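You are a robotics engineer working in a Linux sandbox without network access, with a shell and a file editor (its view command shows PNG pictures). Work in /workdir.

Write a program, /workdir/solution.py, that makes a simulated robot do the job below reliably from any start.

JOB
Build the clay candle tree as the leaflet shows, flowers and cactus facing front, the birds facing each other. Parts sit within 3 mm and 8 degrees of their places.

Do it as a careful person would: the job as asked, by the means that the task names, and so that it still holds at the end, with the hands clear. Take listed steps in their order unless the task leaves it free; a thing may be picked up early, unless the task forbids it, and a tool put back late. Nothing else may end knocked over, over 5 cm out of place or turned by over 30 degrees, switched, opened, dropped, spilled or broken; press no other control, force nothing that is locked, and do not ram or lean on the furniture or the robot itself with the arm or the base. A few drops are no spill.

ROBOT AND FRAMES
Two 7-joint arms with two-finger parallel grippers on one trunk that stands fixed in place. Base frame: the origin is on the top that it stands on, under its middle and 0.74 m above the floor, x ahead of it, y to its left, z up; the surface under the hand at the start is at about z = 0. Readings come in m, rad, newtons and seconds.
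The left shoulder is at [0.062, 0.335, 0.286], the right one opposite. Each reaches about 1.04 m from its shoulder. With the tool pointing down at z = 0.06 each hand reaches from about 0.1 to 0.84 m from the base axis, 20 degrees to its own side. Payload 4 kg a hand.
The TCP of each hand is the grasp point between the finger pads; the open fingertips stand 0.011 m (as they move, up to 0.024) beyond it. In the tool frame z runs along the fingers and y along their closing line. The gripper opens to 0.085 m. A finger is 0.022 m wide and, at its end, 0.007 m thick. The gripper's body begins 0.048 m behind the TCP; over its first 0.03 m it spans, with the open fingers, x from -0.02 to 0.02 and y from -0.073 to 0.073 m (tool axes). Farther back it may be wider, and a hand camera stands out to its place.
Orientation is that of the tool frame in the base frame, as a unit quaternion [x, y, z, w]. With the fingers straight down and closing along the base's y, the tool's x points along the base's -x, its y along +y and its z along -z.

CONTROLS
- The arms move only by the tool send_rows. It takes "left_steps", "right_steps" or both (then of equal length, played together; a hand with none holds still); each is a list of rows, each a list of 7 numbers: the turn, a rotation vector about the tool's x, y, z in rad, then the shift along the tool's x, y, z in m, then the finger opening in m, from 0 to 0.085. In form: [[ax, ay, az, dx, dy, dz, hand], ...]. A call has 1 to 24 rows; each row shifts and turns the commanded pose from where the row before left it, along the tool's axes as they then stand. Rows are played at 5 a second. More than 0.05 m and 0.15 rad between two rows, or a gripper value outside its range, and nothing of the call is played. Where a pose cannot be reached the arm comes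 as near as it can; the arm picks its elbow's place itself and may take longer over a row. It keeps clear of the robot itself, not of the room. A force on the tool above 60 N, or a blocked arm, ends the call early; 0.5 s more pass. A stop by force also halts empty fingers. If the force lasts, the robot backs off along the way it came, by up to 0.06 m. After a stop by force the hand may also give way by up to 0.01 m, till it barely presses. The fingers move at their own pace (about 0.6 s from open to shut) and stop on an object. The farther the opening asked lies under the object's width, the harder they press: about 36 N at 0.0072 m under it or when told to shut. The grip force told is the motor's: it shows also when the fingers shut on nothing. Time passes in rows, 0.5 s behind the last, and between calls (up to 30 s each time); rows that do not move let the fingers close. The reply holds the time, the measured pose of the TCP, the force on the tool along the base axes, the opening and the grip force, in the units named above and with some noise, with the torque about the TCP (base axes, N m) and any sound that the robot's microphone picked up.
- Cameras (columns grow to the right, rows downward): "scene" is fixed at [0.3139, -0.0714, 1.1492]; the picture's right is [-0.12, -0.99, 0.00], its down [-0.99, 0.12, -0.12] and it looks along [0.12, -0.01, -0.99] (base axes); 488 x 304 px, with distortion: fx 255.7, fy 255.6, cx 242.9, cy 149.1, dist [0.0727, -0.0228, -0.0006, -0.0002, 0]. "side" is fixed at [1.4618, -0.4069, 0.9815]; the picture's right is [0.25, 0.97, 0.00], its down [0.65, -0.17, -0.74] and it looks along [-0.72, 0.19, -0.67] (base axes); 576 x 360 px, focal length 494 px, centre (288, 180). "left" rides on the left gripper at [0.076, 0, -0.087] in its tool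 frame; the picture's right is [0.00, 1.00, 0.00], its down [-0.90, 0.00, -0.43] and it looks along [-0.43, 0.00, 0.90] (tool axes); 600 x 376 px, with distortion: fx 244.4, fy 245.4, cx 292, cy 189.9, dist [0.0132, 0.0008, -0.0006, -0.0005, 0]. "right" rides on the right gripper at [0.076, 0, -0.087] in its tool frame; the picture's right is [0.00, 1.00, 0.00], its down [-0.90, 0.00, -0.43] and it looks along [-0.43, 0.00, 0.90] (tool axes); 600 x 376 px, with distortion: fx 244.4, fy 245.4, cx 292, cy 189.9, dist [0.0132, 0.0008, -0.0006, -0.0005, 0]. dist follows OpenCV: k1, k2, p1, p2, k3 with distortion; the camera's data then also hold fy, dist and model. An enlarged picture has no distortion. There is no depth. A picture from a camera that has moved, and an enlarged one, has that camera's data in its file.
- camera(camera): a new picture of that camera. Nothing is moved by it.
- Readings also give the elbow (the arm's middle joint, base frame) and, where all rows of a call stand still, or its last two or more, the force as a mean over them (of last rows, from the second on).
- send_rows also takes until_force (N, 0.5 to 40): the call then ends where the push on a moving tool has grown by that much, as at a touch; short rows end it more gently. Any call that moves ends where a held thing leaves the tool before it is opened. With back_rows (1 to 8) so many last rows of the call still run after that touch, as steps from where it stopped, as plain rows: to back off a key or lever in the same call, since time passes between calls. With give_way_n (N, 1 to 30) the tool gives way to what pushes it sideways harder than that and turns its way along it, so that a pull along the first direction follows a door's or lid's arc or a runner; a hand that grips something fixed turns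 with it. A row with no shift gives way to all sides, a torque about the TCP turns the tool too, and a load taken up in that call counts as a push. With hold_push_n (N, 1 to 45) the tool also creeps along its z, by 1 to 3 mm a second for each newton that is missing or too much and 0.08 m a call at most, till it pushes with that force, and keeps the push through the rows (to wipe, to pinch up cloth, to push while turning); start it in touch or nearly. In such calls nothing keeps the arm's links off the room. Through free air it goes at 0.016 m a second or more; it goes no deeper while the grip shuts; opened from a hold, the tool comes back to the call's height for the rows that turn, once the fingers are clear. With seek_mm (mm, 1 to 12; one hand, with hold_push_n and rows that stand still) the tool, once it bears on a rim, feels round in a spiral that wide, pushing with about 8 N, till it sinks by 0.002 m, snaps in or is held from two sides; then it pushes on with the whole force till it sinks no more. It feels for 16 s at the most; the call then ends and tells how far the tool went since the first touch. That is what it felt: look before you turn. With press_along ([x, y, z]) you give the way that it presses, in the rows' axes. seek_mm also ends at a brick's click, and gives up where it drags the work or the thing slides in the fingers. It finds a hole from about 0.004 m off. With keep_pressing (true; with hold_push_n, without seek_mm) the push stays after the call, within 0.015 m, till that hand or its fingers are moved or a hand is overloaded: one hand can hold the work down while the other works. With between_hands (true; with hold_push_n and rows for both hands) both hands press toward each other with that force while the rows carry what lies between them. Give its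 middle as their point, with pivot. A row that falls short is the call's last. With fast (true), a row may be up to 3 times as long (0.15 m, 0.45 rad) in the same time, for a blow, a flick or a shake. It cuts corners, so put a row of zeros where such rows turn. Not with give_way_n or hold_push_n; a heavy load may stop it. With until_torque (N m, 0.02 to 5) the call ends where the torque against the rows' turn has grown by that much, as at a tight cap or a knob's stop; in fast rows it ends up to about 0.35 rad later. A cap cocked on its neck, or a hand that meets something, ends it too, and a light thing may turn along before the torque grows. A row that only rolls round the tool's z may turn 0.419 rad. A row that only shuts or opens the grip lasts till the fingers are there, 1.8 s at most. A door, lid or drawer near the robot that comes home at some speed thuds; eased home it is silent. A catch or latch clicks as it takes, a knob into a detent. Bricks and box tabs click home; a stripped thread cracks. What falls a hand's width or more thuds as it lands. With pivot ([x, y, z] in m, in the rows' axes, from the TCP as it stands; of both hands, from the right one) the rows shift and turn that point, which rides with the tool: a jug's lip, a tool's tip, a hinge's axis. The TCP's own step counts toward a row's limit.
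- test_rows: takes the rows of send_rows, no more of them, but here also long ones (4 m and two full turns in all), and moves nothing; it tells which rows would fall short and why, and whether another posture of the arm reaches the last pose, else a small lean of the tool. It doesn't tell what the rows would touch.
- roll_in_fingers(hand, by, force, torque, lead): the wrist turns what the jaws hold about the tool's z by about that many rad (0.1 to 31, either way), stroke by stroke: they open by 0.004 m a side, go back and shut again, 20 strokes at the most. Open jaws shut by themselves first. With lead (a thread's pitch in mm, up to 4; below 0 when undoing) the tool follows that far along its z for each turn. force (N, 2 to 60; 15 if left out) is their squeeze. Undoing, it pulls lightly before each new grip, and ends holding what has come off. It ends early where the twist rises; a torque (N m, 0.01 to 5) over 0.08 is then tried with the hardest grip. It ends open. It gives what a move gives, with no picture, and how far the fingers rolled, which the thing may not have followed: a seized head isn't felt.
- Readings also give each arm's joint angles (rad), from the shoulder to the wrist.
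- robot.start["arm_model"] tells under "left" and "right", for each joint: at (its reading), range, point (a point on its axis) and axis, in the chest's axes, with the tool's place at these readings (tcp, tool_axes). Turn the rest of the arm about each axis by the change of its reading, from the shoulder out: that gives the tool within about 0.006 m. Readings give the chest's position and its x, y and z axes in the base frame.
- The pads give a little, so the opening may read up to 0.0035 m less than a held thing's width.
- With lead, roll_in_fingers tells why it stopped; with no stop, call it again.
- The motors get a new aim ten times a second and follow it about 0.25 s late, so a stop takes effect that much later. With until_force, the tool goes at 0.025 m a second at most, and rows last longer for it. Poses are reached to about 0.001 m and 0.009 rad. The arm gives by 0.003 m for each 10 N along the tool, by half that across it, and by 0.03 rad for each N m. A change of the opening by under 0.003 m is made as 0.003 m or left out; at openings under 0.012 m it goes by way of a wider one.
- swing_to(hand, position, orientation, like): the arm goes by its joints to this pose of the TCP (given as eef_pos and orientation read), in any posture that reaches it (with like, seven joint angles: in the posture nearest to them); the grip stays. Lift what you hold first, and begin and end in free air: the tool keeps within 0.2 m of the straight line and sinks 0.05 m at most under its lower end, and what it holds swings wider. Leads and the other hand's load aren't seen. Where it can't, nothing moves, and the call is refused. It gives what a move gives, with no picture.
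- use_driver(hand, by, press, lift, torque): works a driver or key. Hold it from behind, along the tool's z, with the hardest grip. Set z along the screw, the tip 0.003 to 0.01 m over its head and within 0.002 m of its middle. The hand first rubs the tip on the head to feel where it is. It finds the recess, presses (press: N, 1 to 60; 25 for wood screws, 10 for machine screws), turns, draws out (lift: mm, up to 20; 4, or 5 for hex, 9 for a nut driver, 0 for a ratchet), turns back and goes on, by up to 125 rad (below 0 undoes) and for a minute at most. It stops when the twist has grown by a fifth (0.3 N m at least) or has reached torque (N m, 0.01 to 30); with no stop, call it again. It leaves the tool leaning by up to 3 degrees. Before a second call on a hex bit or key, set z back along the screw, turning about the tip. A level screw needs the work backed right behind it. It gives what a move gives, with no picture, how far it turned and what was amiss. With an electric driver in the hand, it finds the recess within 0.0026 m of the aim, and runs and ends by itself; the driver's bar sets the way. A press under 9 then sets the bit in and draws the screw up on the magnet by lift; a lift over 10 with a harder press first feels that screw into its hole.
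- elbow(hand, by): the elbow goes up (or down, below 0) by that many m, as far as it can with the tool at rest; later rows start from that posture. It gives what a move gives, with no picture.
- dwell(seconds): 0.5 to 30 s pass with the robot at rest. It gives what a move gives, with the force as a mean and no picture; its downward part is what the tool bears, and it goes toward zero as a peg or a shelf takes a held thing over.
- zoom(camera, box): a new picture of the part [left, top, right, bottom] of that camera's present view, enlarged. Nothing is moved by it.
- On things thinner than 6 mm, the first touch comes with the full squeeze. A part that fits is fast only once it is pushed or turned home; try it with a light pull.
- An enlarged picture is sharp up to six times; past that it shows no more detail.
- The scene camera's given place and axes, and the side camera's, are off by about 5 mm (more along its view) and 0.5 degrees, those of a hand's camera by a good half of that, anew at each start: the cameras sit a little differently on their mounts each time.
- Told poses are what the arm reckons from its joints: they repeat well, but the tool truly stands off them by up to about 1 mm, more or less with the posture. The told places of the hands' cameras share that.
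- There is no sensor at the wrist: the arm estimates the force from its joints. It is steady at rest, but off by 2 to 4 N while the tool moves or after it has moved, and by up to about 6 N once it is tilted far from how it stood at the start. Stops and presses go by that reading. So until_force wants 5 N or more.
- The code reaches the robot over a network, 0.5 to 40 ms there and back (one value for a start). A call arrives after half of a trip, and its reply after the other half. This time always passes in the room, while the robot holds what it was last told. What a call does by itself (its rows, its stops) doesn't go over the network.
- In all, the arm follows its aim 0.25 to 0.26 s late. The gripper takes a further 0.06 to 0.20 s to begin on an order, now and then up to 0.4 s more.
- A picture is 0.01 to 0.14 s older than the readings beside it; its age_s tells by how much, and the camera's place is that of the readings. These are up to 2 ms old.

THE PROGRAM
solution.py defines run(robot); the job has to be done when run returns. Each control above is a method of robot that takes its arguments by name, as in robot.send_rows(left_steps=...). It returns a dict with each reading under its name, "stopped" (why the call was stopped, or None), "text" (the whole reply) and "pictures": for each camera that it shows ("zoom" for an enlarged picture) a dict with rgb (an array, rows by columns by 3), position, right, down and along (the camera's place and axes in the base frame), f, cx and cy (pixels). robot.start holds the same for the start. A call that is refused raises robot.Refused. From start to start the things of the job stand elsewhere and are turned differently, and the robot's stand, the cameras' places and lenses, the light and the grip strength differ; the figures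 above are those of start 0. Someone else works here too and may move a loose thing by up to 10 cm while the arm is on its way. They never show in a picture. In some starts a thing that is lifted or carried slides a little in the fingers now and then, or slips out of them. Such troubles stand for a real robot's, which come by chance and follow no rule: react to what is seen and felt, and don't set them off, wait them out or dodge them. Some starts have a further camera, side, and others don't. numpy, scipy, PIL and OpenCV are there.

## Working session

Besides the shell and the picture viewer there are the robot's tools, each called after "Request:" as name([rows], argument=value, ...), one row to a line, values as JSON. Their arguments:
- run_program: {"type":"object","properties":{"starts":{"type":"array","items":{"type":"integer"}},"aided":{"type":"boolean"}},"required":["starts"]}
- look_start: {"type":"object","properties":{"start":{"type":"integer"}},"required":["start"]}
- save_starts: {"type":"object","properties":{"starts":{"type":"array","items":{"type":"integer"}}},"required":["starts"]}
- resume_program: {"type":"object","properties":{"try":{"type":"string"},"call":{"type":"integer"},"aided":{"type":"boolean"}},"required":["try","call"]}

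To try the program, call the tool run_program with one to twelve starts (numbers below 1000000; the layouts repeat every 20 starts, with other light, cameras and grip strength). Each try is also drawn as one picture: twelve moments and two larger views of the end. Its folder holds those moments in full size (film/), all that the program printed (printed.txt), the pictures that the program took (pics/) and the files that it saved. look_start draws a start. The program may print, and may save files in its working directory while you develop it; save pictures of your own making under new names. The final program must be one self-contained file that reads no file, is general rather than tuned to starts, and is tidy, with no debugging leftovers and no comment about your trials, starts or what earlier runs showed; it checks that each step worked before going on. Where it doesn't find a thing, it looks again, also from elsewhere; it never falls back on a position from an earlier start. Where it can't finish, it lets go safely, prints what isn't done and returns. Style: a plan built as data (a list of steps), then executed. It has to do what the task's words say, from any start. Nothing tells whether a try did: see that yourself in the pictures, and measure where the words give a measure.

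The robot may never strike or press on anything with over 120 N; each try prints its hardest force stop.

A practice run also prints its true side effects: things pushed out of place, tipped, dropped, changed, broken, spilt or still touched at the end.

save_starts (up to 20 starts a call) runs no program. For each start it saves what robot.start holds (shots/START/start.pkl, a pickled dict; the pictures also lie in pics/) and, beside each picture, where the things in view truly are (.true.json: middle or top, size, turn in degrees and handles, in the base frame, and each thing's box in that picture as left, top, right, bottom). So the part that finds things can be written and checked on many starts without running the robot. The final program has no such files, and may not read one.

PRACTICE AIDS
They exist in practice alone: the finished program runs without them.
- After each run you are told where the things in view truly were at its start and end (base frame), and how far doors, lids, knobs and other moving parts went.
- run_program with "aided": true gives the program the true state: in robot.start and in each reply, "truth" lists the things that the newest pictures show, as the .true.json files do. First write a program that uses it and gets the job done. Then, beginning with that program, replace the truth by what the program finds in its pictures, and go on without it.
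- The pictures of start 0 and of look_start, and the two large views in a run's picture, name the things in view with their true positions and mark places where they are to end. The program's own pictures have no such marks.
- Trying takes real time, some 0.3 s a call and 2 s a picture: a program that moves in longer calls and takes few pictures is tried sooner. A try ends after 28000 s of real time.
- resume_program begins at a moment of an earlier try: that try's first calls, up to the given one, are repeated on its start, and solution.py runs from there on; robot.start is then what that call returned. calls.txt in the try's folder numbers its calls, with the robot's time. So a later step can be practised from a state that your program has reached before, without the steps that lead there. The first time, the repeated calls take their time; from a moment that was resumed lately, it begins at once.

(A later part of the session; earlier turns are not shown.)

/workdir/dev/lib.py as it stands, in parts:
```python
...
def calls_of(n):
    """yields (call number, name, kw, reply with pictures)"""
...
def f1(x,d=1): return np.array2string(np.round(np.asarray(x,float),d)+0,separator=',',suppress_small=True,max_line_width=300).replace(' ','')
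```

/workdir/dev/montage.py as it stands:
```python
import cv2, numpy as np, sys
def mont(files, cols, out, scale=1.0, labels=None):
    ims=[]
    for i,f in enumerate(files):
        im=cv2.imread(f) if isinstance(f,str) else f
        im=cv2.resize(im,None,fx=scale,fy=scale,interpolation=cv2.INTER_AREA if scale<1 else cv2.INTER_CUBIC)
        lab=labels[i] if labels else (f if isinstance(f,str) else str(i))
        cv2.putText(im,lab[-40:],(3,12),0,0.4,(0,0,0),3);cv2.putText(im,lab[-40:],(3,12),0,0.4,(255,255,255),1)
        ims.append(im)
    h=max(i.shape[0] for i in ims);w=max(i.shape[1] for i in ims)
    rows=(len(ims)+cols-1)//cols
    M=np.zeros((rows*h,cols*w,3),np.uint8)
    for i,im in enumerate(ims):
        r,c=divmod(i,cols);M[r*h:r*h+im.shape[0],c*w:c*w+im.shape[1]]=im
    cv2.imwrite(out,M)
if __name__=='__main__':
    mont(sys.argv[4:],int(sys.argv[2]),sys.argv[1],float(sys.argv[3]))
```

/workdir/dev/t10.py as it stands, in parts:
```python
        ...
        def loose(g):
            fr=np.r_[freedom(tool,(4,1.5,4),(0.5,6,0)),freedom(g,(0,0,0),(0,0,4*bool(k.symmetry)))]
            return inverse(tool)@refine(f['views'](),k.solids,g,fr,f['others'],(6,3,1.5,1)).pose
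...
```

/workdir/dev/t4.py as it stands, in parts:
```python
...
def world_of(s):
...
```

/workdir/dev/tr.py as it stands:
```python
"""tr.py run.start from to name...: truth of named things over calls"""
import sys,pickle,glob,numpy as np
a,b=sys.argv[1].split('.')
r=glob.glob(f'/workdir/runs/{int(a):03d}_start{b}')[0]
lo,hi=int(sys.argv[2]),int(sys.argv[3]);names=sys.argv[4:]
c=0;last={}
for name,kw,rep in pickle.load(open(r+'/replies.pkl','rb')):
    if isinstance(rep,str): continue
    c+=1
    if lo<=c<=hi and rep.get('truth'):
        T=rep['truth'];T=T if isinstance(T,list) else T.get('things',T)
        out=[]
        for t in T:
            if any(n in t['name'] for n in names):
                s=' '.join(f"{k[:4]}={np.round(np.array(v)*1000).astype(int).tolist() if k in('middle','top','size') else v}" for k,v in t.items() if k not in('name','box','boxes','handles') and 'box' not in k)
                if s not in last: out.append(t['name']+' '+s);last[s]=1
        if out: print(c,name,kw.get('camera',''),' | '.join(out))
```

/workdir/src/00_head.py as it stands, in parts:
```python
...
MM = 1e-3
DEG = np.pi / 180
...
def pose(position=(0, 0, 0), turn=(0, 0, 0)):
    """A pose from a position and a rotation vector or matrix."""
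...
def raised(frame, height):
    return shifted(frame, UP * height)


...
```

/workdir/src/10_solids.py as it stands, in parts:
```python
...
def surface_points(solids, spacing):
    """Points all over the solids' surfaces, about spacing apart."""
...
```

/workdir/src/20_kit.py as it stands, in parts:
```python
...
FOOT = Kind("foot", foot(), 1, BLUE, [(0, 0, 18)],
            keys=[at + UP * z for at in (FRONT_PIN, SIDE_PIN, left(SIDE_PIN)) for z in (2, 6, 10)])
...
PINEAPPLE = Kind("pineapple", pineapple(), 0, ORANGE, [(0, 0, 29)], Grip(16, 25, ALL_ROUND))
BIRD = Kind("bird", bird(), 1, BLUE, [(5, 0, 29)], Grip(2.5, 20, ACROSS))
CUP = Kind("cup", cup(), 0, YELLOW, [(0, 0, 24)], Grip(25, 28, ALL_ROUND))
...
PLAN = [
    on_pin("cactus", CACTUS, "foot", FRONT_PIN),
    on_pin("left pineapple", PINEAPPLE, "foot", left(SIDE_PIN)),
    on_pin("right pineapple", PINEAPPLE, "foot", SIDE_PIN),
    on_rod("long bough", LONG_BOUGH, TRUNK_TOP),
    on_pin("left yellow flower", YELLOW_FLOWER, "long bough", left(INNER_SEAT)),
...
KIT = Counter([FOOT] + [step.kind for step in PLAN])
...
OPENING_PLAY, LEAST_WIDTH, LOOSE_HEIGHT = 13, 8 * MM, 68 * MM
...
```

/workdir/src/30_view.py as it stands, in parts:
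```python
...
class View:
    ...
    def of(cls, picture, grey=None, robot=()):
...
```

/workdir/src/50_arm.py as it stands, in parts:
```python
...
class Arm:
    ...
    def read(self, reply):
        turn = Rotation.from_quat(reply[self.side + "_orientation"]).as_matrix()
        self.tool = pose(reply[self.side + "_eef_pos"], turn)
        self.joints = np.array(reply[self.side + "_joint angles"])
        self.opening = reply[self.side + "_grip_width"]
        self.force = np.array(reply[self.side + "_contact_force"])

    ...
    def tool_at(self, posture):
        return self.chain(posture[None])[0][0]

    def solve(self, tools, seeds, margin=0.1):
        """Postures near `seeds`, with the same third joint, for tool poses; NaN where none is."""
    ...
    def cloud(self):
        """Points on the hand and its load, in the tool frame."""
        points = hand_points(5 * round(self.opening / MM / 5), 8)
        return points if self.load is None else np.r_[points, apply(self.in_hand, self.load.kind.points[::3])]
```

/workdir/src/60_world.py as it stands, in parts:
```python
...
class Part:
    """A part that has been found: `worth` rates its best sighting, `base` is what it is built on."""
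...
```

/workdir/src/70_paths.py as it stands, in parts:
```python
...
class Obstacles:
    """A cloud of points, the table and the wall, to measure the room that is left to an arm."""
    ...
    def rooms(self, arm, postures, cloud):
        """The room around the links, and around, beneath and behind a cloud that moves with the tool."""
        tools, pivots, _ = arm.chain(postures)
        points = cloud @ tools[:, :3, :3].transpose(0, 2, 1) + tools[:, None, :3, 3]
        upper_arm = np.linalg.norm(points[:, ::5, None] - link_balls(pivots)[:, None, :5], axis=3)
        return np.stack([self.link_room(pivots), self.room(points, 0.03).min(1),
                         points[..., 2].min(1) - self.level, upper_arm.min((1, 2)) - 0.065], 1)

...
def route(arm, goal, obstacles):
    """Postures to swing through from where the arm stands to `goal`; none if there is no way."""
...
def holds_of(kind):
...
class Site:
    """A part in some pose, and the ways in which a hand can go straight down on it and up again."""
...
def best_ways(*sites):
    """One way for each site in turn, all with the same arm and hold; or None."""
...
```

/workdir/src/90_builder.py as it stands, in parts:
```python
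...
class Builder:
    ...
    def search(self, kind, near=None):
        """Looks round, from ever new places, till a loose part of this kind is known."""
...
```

```bash
cd /workdir; tail -22 runs/012_start5/log.txt | cut -c1-200; grep READY runs/012_start5/log.txt | cut -c1-700; tail -12 runs/012_start2/log.txt | cut -c1-500; grep -n "short_bead" runs/012_start2/log.txt | cut -c1-400
```

```text
  76  131.1   in hand [5.4,-0.1,41.2] change [-0.1,0.3,0.][0.7,0.2,-0.1] true [-1.,0.,-0.3] tilt 1 foot [-1.4,-0.1,-0.3] yaw -0.3 tilt 0
  77  131.1   fit foot 1 agree 0.85 moved [0.3,-0.4,0.1][-0.,0.,-0.4] sd [0.19,0.11,0.32] at [186.2,-129.5,0.1] yaw 172.9 lean 0.0
  78  133.2   straight r 58.3 err [-0.4,-0.8,-0.6] [0.2,0.1,0.1] F [0.,-0.7,0.3] 
  79  133.2   fit pineapple 1 agree 0.87 moved [-0.,0.2,-0.][0.2,0.1,-0.] sd [0.01,0.08,0.] at [233.9,-92.6,39.6] yaw -21.7 lean 0.5
  79  133.2   fit pineapple 1 agree 0.85 moved [-0.7,0.,-0.3][0.1,0.7,-0.1] sd [0.47,0.09,0.58] at [233.2,-92.5,39.3] yaw -21.7 lean 0.9
  79  133.2   in hand [5.4,-0.3,41.2] change [-0.,0.2,-0.][0.2,0.1,-0.] true [-0.9,0.8,-0.5] tilt 1 foot [-1.2,-0.5,0.9] yaw 0.1 tilt 0
  80  133.2   fit foot 2 agree 0.68 moved [0.9,1.,-0.6][-0.,0.,0.] sd [0.13,0.06,0.17] at [185.2,-130.3,-0.6] yaw 172.9 lean 0.0
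  81  134.5   straight r 2.3 err [0.2,0.4,-0.2] [-0.1,0.1,0.1] F [1.3,-0.8,-0.4] 
  82  137.0   straight r 14.5 err [0.5,0.2,1.1] [-0.1,0.1,-0.] F [2.2,0.7,3.4] {'until_force': 6}
  83  138.1   grip r 0.038 -> 0.0382 drift [0.,0.1,0.1][0.,0.,0.]
  84  139.6   straight r 72.7 err [0.7,-0.4,0.2] [-0.1,0.1,-0.] F [0.4,-0.5,0.5] 
  85  139.6   fit pineapple 1 agree 0.93 moved [0.2,0.5,1.2][-0.,0.1,-0.] sd [0.41,0.1,0.84] at [233.6,-92.5,23.6] yaw -21.6 lean 0.1
  85  139.6 PLACED left pineapple [0.2,0.5,1.2][-0.,0.1,0.] true [-0.7,-0.5,-0.5] tilt 0 base [-0.1,0.4,1.7] yaw 0.1 tilt 0
  85  139.6 STEP right pineapple cpu 32
  86  142.7   swing r [0.28,0.14,0.,1.71,-0.23,1.43,-1.01] off 0.01 [350.,-172.,319.]
  90  142.7   notice +candle[2,197]0.60 +pineapple[-19,253]0.51
  90  142.7 SETBACK there is no free way
  90  142.7 STEP right pineapple cpu 70
  90  142.7 SETBACK there is no free way
  90  142.7 STEP right pineapple cpu 105
  90  142.7 SETBACK there is no free way
  90  142.7 END cpu 143
  37   61.3 READY 16 bird[110,201]0.60 bird[553,-256]0.60 cactus[224,216]0.60 candle[518,-334]0.60 candle[55,258]0.60 cup[265,256]0.60 cup[408,-155]0.60 cup[680,-343]0.60 foot[185,-130]1.00 pink_flower[164,148]0.60 pink_flower[445,-241]0.58 short_bead[96,-6]0.60 short_bough[676,-227]0.51 tall_bead[410,-275]0.60 yellow_flower[112,87]0.60 yellow_flower[502,-185]0.60
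  35   53.1   notice ~short_bead[366,100]0.57
  36   53.1   fit foot 3 agree 0.88 moved [0.4,-1.,0.3][0.1,0.,0.] sd [0.15,0.08,0.57] at [298.9,-156.8,0.7] yaw -82.7 lean 0.1 mount [-3.2,-1.,0.9][-0.1,-0.1,-0.1]
  36   53.1   fit foot 3 agree 0.88 moved [-0.,-0.1,0.4][-0.,0.,0.1] sd [0.16,0.09,0.58] at [298.8,-156.7,1.1] yaw -82.5 lean 0.1 mount [-0.1,0.3,-0.2][0.,0.,-0.]
  36   53.1 CALIBRATED right [-3.3,-0.7,0.7][-0.1,-0.1,-0.1] [77.,-2.2,-85.6]
  36   53.1 READY 18 bird[197,137]0.60 bird[590,-317]0.60 cactus[326,73]0.60 candle[159,180]0.60 candle[300,151]0.60 candle[607,-391]0.42 cup[116,-237]0.60 cup[388,-353]0.60 foot[299,-157]1.00 long_bough[456,-83]0.60 pineapple[123,45]0.60 pineapple[25,95]0.59 pink_flower[287,50]0.60 pink_flower[422,-271]0.60 short_bead[366,100]0.57 tall_bead[501,-239]0.60 yellow_flower[585,-233]0.60 yellow_flower[89,-35]0.60
  36   53.1 STEP cactus cpu 17
  36   53.1 SETBACK there is no way to take it
  36   53.1 STEP cactus cpu 18
  36   53.1 SETBACK there is no way to take it
  36   53.1 STEP cactus cpu 19
  36   53.1 SETBACK there is no way to take it
  36   53.1 END cpu 20
14:  16   25.4   notice +bird[197,137]0.60 +candle[159,180]0.60 +pineapple[25,95]0.59 +short_bead[152,272]0.53
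25:  35   53.1   notice ~short_bead[366,100]0.57
29:  36   53.1 READY 18 bird[197,137]0.60 bird[590,-317]0.60 cactus[326,73]0.60 candle[159,180]0.60 candle[300,151]0.60 candle[607,-391]0.42 cup[116,-237]0.60 cup[388,-353]0.60 foot[299,-157]1.00 long_bough[456,-83]0.60 pineapple[123,45]0.60 pineapple[25,95]0.59 pink_flower[287,50]0.60 pink_flower[422,-271]0.60 short_bead[366,100]0.57 tall_bead[501,-239]0.60 yellow_flower[585,-233]0.60 yellow_flow
```

View /workdir/runs/012_start5/film.png

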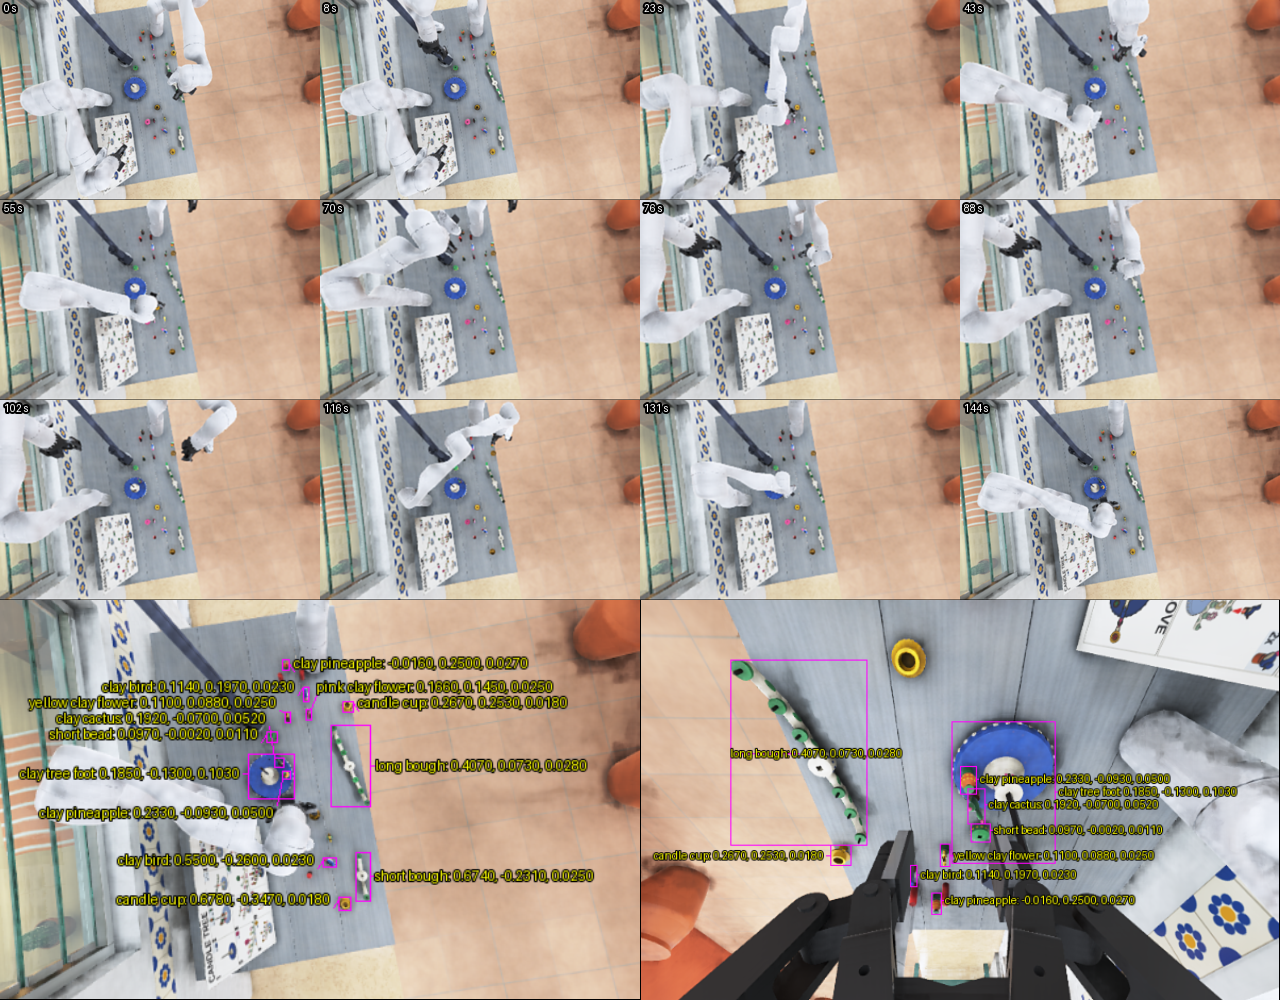

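```bash
cd /workdir/dev; cat > t18.py <<'E'
from t4 import *
w=world_of(5);w.unexplored=LOOSE_HEIGHT
last=[rep for c,n,kw,rep in calls_of('12.5') if not isinstance(rep,str) and 'left_eef_pos' in rep][-1]
for a in w.arms: a.read(last);print(a.side,f1(a.joints,2))
p=Part(PINEAPPLE,pose((-.019,.253,0)),1);w.parts=[q for q in w.parts if q.kind is not PINEAPPLE]+[p]
st=PLAN[2];tg=w.loose(FOOT)[0].pose@pose(np.array(st.place)*MM)
t=time.time();site=Site(w,p,p.pose,holds_of(p.kind));goal=Site(w,p,tg,holds_of(p.kind),.013);ways=best_ways(site,goal);print(time.time()-t,Counter(x.arm.side for x in site.ways))
way=ways[0];arm=way.arm;other=w.arms[arm is w.arms[0]];print(arm.side,way.hold.key,f1(way.posture,2))
print('goal rooms',f1(Obstacles.of(w,arm).rooms(arm,way.posture[None],arm.cloud())/MM),'without other',f1(Obstacles.of(w,arm,False).rooms(arm,way.posture[None],arm.cloud())/MM),'start',f1(Obstacles.of(w,arm).rooms(arm,arm.joints[None],arm.cloud())/MM))
t=time.time();print(len(route(arm,way.posture,Obstacles.of(w,arm,False))),time.time()-t)
ob=Obstacles.of(w,arm);q=arm.solve(np.array([raised(arm.tool_at(way.posture),h) for h in np.arange(0,.4,.03)]),way.posture);print(f1(ob.rooms(arm,q[np.isfinite(q[:,0])],arm.cloud())/MM,0))
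E
export OMP_NUM_THREADS=1 OPENBLAS_NUM_THREADS=1; python3 t18.py
```

```text
left [-0.48,0.04,0.13,1.41,0.,1.7,-0.76]
right [0.28,0.14,0.,1.7,-0.23,1.43,-1.02]
1.1787934303283691 Counter({'right': 98, 'left': 32})
right (Grip(low=16, width=25, directions=range(0, 360, 15)), 10, 0) [1.53,0.97,-0.6,1.1,0.65,1.34,0.75]
goal rooms [[24.,12.,23.1,249.1]] without other [[24.,12.,23.1,249.1]] start [[48.,30.,225.8,192.4]]
0 24.17369771003723
[[24.,12.,23.,249.],
[30.,2.,53.,247.],
[33.,1.,83.,244.],
[35.,1.,113.,241.],
[36.,1.,143.,238.],
[38.,1.,173.,236.],
[39.,2.,203.,233.],
[40.,9.,233.,225.]]
```

```bash
cd /workdir/dev; cat > t19.py <<'E'
from lib import *
from scipy.optimize import minimize
def inside(s,P):
    q=(P-s.centre)@np.linalg.inv(s.axes).T
    if s.form=='ball': return (q**2).sum(1)<=1
    if s.form=='box': return np.abs(q).max(1)<=1
    return (np.abs(q[:,2])<=1)&(np.hypot(q[:,0],q[:,1])<=1+s.taper*q[:,2])
for k in KIT:
    if k is FOOT: continue
    pts=surface_points(k.solids,.7*MM);lo,hi=pts.min(0),pts.max(0);P=np.random.default_rng(0).uniform(lo,hi,(200000,3))
    m=np.any([inside(s,P) for s in k.solids],0)
    if k is CUP: m&=~((np.hypot(P[:,0],P[:,1])<.0107)&(P[:,2]>.023))
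    com=P[m].mean(0)*(k is BIRD,0,1)
    from scipy.spatial import ConvexHull
    H=pts[ConvexHull(pts).vertices]-com
    az,le=np.meshgrid(np.arange(0,360,2),np.arange(0,181,1),indexing='ij');D=np.stack([np.sin(le*DEG)*np.cos(az*DEG),np.sin(le*DEG)*np.sin(az*DEG),-np.cos(le*DEG)],-1)
    h=np.array([(d@H.T).max(1) for d in D])
    from scipy.ndimage import minimum_filter
    loc=(h<=minimum_filter(h,size=(9,13),mode=('wrap','nearest'))+1e-9)&(le>20)
    if k.symmetry in(0,4): h1=h[45];out=[(90,l,round(h1[l]/MM,1)) for l in range(20,181) if h1[l]<=h1[max(l-6,0):l+7].min()]
    else: out=[(int(a),int(l),round(x/MM,1)) for a,l,x in zip(az[loc],le[loc],h[loc]) if a<360/k.symmetry and (l<180 or a==0)]
    print(k.name,'com',f1(com/MM),[(a,l,float(x)) for a,l,x in out])
E
python3 t19.py; python3 tr.py 11.0 128 140 "long bough" | cut -c1-200;  awk '$1>=128 && $1<=140' ../runs/011_start0/log.txt | cut -c1-150; python3 acc.py 12 | cut -c1-200
```

```text
cactus com [0.,0.,24.7] [(0, 180, 36.8), (90, 98, 8.1)]
pineapple com [0.,0.,23.9] [(90, 85, 11.9), (90, 180, 29.8)]
long bough com [0.,0.,16.5] [(0, 180, 40.5), (90, 90, 18.8)]
yellow flower com [0.,0.,19.9] [(0, 180, 28.8), (90, 101, 8.5)]
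pink flower com [0.,0.,19.9] [(0, 180, 28.8), (90, 101, 8.5)]
tall bead com [0.,0.,21.] [(90, 40, 25.7), (90, 90, 18.8), (90, 140, 25.7), (90, 180, 21.0)]
short bough com [0.,0.,16.8] [(0, 180, 32.2), (90, 122, 19.2), (94, 90, 18.8)]
short bead com [0.,0.,11.] [(90, 90, 18.8), (90, 180, 11.0)]
bird com [0.,0.,21.2] [(0, 180, 23.9), (86, 88, 10.7), (154, 172, 22.1), (178, 173, 22.2), (206, 172, 22.1), (274, 88, 10.7)]
cup com [0.,0.,18.4] [(90, 60, 17.4), (90, 117, 20.8), (90, 180, 17.6)]
candle com [0.,0.,29.5] [(90, 90, 8.8)]
128 send_rows  long bough cent=[0.514, -0.045, 0.028] size=[326, 38, 57] yaw=138.0 tilt=0 foot=[0.0, 0.057]
133 send_rows  long bough cent=[0.514, -0.046, 0.028] size=[326, 38, 57] yaw=138.0 tilt=0 foot=[0.0, 0.057]
135 send_rows  long bough cent=[0.513, -0.046, 0.106] size=[326, 38, 57] yaw=138.0 tilt=0 foot=[0.077, 0.135]
136 swing_to  long bough cent=[0.494, -0.138, 0.029] size=[326, 38, 57] yaw=149.0 tilt=1 foot=[-0.002, 0.059]
137 swing_to  long bough cent=[0.494, -0.138, 0.028] size=[326, 38, 57] yaw=149.0 tilt=0 foot=[0.0, 0.057]
 128  191.0   grip l 0.051000000000000004 -> 0.0512 drift [-0.1,-0.1,-0.][0.,0.,0.]
 130  191.0   fit long bough 1 agree 0.94 moved [1.2,0.5,-0.7][0.,-0.,0.] sd [0.12,0.12,0.25] at [513.1,-46.1,-0.7] yaw 137.5 lean 0.0
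 131  192.2   straight l 1.5 err [0.2,-0.1,-0.2] [0.1,0.1,0.] F [0.2,-0.2,0.2] 
 132  195.9   straight l 77.3 err [-0.2,0.1,0.] [0.,0.1,0.] F [-0.3,1.1,2.2] {'until_force': 8}
 133  197.5   grip l 0 -> 0.0381 drift [0.2,-0.1,0.1][0.2,0.,0.1]
 134  197.5   fit long bough 1 agree 0.95 moved [-0.8,1.4,0.][0.,0.,0.] sd [0.1,0.1,0.] at [512.7,-47.6,-0.7] yaw 137.5 lean 0.0
 135  198.9   straight l 77.5 err [-0.3,0.3,0.3] [0.1,0.,0.2] F [0.1,0.,-1.7] 
 136  204.6 STOPPED swing_to stopped (left hand): the held thing left the tool; the commanded pose is now the measured one
 136  204.6 SETBACK the part slipped out
 136  204.6 STEP long bough cpu 49
 137  208.6   swing l [0.8,0.05,0.,1.4,0.,1.7,-0.15] off 0.01 [289.,92.,434.]
 138  211.0   swing r [-0.04,0.37,0.,1.39,-0.18,1.57,-0.73] off 0.02 [464.,-289.,319.]
 139  211.0   notice -pink_flower[384,-20]0.60 +long_bough[492,-138]0.53
 140  211.0   notice +pink_flower[394,-5]0.56
 140  211.0 SETBACK there is no way to take it
 140  211.0 STEP long bough cpu 54
 140  211.0 SETBACK there is no way to take it
 140  211.0 END cpu 57
cactus         n=11 xy rms 0.9 max 1.2 z mean -2.5 sd 0.6 yaw [0, 0, 0, 0, 1, 0, -1, 0, -1, -1, 0]
pineapple      n=21 xy rms 1.2 max 2.1 z mean -1.3 sd 0.5 yaw []
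long bough     n= 8 xy rms 0.9 max 1.2 z mean -1.0 sd 0.6 yaw [0, 0, 0, 0, 0, 0, 0, 0]
yellow flower  n=16 xy rms 1.4 max 2.7 z mean -1.0 sd 0.6 yaw [0, 0, 0, 0, 0, 0, 0, 0, 0, 0, 0, 0, 0, 0, 0, 0]
pink flower    n=16 xy rms 1.2 max 2.0 z mean -0.8 sd 0.6 yaw [0, 0, 0, 0, -1, 0, 0, 0, 0, 0, 0, 0, 0, 0, 0, 0]
tall bead      n=12 xy rms 3.1 max 4.8 z mean 0.0 sd 1.4 yaw [-3, 0, -3, -13, -17, 0, -1, -2, -2, -4, -5, -1]
short bough    n= 5 xy rms 1.3 max 2.1 z mean -1.7 sd 0.7 yaw [0, 0, 0, 0, 0]
short bead     n= 5 xy rms 1.3 max 1.9 z mean -0.5 sd 0.7 yaw [0, -1, 0, 0, -1]
bird           n=10 xy rms 1.3 max 1.7 z mean -1.3 sd 0.5 yaw [0, 0, 0, 0, 0, 0, 0, 0, 0, 0]
cup            n=10 xy rms 1.0 max 1.5 z mean -0.7 sd 0.6 yaw []
```

```bash
cd /workdir; grep -h "PLACED.*candle" runs/012_*/log.txt runs/011_*/log.txt runs/010*/log.txt | cut -c1-90; grep -h -B7 "PLACED top candle" runs/012_start7/log.txt runs/012_start4/log.txt| cut -c1-160; grep -h PLACED runs/012_*/log.txt | python3 -c "
import sys,re,numpy as np,collections
D=collections.defaultdict(list)
for l in sys.stdin:
    m=re.search(r'PLACED (?:left |right |top )?(.*?) (\[.*?\])(\[.*?\])',l);D[m[1]].append(eval(m[2])+eval(m[3]))
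for k,v in D.items(): v=np.array(v);print(k,len(v),'z',v[:,2].mean().round(1),v[:,2].std().round(1),'maxabs',np.abs(v).max(0))
"
```

```text
 460  703.8 PLACED top candle [0.3,-0.6,-1.1][-0.2,-0.2,-0.] true - base [0.5,0.3,-0.4] ti
 480  732.0 PLACED left candle [0.6,-0.,-0.9][-0.1,-1.,-0.] true - base -
 535  794.2 PLACED right candle [1.2,0.7,-1.3][0.2,-1.,0.] true - base [0.3,-0.4,-1.1] til
 416  582.5 PLACED top candle [-0.9,-0.6,-1.5][-1.6,1.5,0.] true - base [-0.,0.6,-1.7] til
 438  616.9 PLACED left candle [1.5,-0.5,-2.4][1.3,-1.8,0.] true - base -
 481  668.1 PLACED right candle [0.3,-0.4,2.5][0.2,0.1,-0.] true - base [1.,-0.5,2.1] tilt
 438  646.0 PLACED top candle [0.4,0.2,1.1][0.1,-0.2,0.] true - base [1.2,-0.5,0.8] tilt 0
 433  638.5   fit foot 2 agree 0.79 moved [0.,0.2,-0.5][-0.,0.1,-0.1] sd [0.1,0.08,0.32] at [341.8,-217.9,-0.5] yaw -41.7 lean 0.1
 433  638.5   fit cup 2 agree 0.94 moved [-0.3,0.2,-0.3][0.,-0.7,0.] sd [0.13,0.12,0.23] at [341.9,-217.7,191.2] yaw -56.5 lean 0.6
 434  640.8   straight r 2.2 err [0.1,-0.3,0.1] [-0.1,0.3,-0.] F [-1.2,-0.8,3.1] 
 435  643.5   straight r 15.8 err [0.5,0.2,1.7] [-0.1,0.3,-0.] F [-1.4,-1.4,5.] {'until_force': 6}
 436  644.5   grip r 0.031 -> 0.0317 drift [-0.1,0.1,1.5][0.2,0.4,-0.1]
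 437  646.0   straight r 84.9 err [0.1,0.,0.4] [-0.2,-0.1,0.1] F [0.1,-2.,-1.6] 
 438  646.0   fit candle 1 agree 0.97 moved [0.4,0.2,1.1][0.1,-0.2,-0.] sd [0.28,0.25,1.1] at [342.1,-217.7,214.2] yaw -56.5 lean 0.8
 438  646.0 PLACED top candle [0.4,0.2,1.1][0.1,-0.2,0.] true - base [1.2,-0.5,0.8] tilt 0
--
 411  575.0   fit foot 2 agree 0.80 moved [-0.2,-0.,1.7][-0.,0.1,0.3] sd [0.1,0.09,0.35] at [336.2,-274.4,1.7] yaw 137.9 lean 0.1
 411  575.0   fit cup 2 agree 0.95 moved [0.2,-0.3,0.1][0.2,0.2,-0.] sd [0.15,0.12,0.22] at [336.,-274.5,193.7] yaw -27.4 lean 0.2
 412  576.9   straight l 5.5 err [-0.,0.,0.2] [-0.3,-0.1,-0.1] F [-2.5,0.7,-1.1] 
 413  579.6   straight l 15.9 err [-0.6,0.3,3.4] [-0.1,0.,0.] F [-1.8,1.5,4.2] {'until_force': 6}
 414  580.9   grip l 0.031 -> 0.0313 drift [0.4,0.2,0.3][-0.,-0.,-0.1]
 415  582.5   straight l 85.5 err [1.,-0.4,-3.] [-0.1,0.,-0.] F [-5.2,-0.1,-0.8] 
 416  582.5   fit candle 1 agree 0.94 moved [-0.9,-0.6,-1.5][-1.6,1.5,-0.] sd [0.34,0.19,1.03] at [335.2,-273.9,214.2] yaw -72.8 lean 2.3
 416  582.5 PLACED top candle [-0.9,-0.6,-1.5][-1.6,1.5,0.] true - base [-0.,0.6,-1.7] tilt 0
cactus 11 z 0.5 0.3 maxabs [0.4 0.5 1.  0.2 0.2 1.3]
pineapple 21 z 1.5 1.8 maxabs [0.7 0.6 9.1 0.6 3.5 0. ]
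long bough 8 z -0.2 0.6 maxabs [0.7 0.3 1.6 0.7 0.5 0.4]
yellow flower 16 z 0.8 0.8 maxabs [0.5 0.7 2.1 1.2 1.  1.5]
pink flower 16 z 0.5 0.5 maxabs [0.6 0.8 1.2 0.7 0.8 1.1]
tall bead 6 z 0.4 0.9 maxabs [0.5 0.3 1.8 0.8 0.8 1.2]
short bough 5 z 0.5 0.5 maxabs [0.5 0.4 1.2 0.3 0.4 0.3]
short bead 5 z 0.0 0.7 maxabs [0.4 0.3 1.2 0.6 0.6 1.5]
bird 10 z 0.6 0.6 maxabs [0.6 0.4 1.4 0.7 1.4 0.3]
cup 15 z 0.0 0.8 maxabs [0.6 0.7 1.5 0.9 1.  0. ]
candle 7 z -0.5 1.6 maxabs [1.5 0.7 2.5 1.6 1.8 0. ]
```

```bash
cd /workdir; grep "PLACED.*pineapple" runs/012_*/log.txt | cut -c1-150 | awk -F'[][,]' '$4>2.0'; grep -n "PLACED.*pineapple" runs/012_*/log.txt | grep ",9.1"
```

```text
runs/012_start10/log.txt: 103  128.4 PLACED right pineapple [0.1,0.5,2.8][-0.,0.3,0.] true [-0.7,0.3,-1.9] tilt 0 base [0.5,0.1,1.6] yaw -0.1 tilt 0
runs/012_start13/log.txt: 107  163.2 PLACED right pineapple [0.1,0.1,9.1][-0.6,-3.5,-0.] true [3.7,-1.9,-8.] tilt 0 base [2.3,-1.,2.] yaw 0.0 tilt 0
runs/012_start6/log.txt:  88  135.2 PLACED left pineapple [0.2,0.2,2.2][-0.4,-0.1,-0.] true [-2.,0.6,-0.1] tilt 0 base [-1.5,0.,3.] yaw -0.5 tilt 0
runs/012_start13/log.txt:115: 107  163.2 PLACED right pineapple [0.1,0.1,9.1][-0.6,-3.5,-0.] true [3.7,-1.9,-8.] tilt 0 base [2.3,-1.,2.] yaw 0.0 tilt 0
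```

```bash
cd /workdir; awk '$1>=96 && $1<=107' runs/012_start13/log.txt | cut -c1-190; cd runs/012_start13; python3 ../../dev/montage.py /tmp/m.png 2 0.9 ov_0099_foot.jpg ov_0102_foot.jpg ov_0107*
```

```text
  96  153.4   swing l [1.14,0.91,0.,0.7,-0.1,1.67,2.52] off 0.03 [285.,-232.,227.]
  97  154.8   swing l [1.14,0.96,0.,0.89,-0.1,1.44,2.55] off 0.05 [286.,-231.,137.]
  98  154.8   fit pineapple 1 agree 0.76 moved [0.,0.,-0.][0.1,-0.,-0.] sd [0.04,0.07,0.] at [283.7,-230.2,95.5] yaw -15.1 lean 0.3
  98  154.8   fit pineapple 1 agree 0.75 moved [-0.,-0.,0.2][-0.1,-0.1,0.] sd [0.37,0.26,0.93] at [283.7,-230.3,95.7] yaw -15.1 lean 0.3
  98  154.8   in hand [-5.1,-0.4,41.5] change [0.,0.,-0.][0.1,-0.,-0.] true [2.4,-0.7,0.6] tilt 0 foot [1.7,-1.4,2.1] yaw 0.1 tilt 0
  99  154.8   fit foot 1 agree 0.86 moved [0.1,-0.5,-0.6][-0.,-0.1,0.5] sd [0.11,0.11,0.22] at [283.1,-169.9,-0.6] yaw -44.7 lean 0.1
 100  156.7   straight l 56.1 err [-0.1,0.7,-0.4] [0.2,-0.2,0.] F [0.1,-0.2,-0.1] 
 101  156.7   fit pineapple 1 agree 0.72 moved [-0.,-0.1,0.][-0.1,0.,0.] sd [0.05,0.09,0.] at [283.5,-230.1,39.] yaw -15.1 lean 0.2
 101  156.7   fit pineapple 1 agree 0.75 moved [-0.1,-0.1,0.5][-0.2,-0.2,0.] sd [0.37,0.26,0.94] at [283.4,-230.1,39.5] yaw -15.1 lean 0.4
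 101  156.7   in hand [-5.1,-0.4,41.5] change [-0.,-0.1,0.][-0.1,0.,0.] true [2.6,-0.9,0.1] tilt 0 foot [1.9,-1.2,1.7] yaw -0.3 tilt 0
 102  156.7   fit foot 2 agree 0.86 moved [-0.3,-0.2,-0.9][0.1,-0.,-0.4] sd [0.07,0.06,0.12] at [282.8,-169.9,-0.9] yaw -45.0 lean 0.1
 103  158.2   straight l 2.2 err [-0.6,0.7,-0.2] [0.1,-0.2,-0.] F [0.2,-0.6,0.3] 
 104  160.7   straight l 14.5 err [-0.2,0.1,0.6] [0.,-0.1,0.] F [-1.5,0.9,0.4] {'until_force': 6}
 105  161.8   grip l 0.038 -> 0.0384 drift [-0.1,0.1,0.1][0.,0.,0.]
 106  163.2   straight l 73.3 err [0.2,-0.3,0.1] [0.,-0.1,0.] F [1.1,-1.4,-1.7] 
 107  163.2   fit pineapple 1 agree 0.74 moved [0.1,0.1,9.1][-0.6,-3.5,0.] sd [0.34,0.22,1.3] at [282.9,-230.8,31.2] yaw -15.1 lean 3.6
 107  163.2 PLACED right pineapple [0.1,0.1,9.1][-0.6,-3.5,-0.] true [3.7,-1.9,-8.] tilt 0 base [2.3,-1.,2.] yaw 0.0 tilt 0
 107  163.2 STEP long bough cpu 43
```

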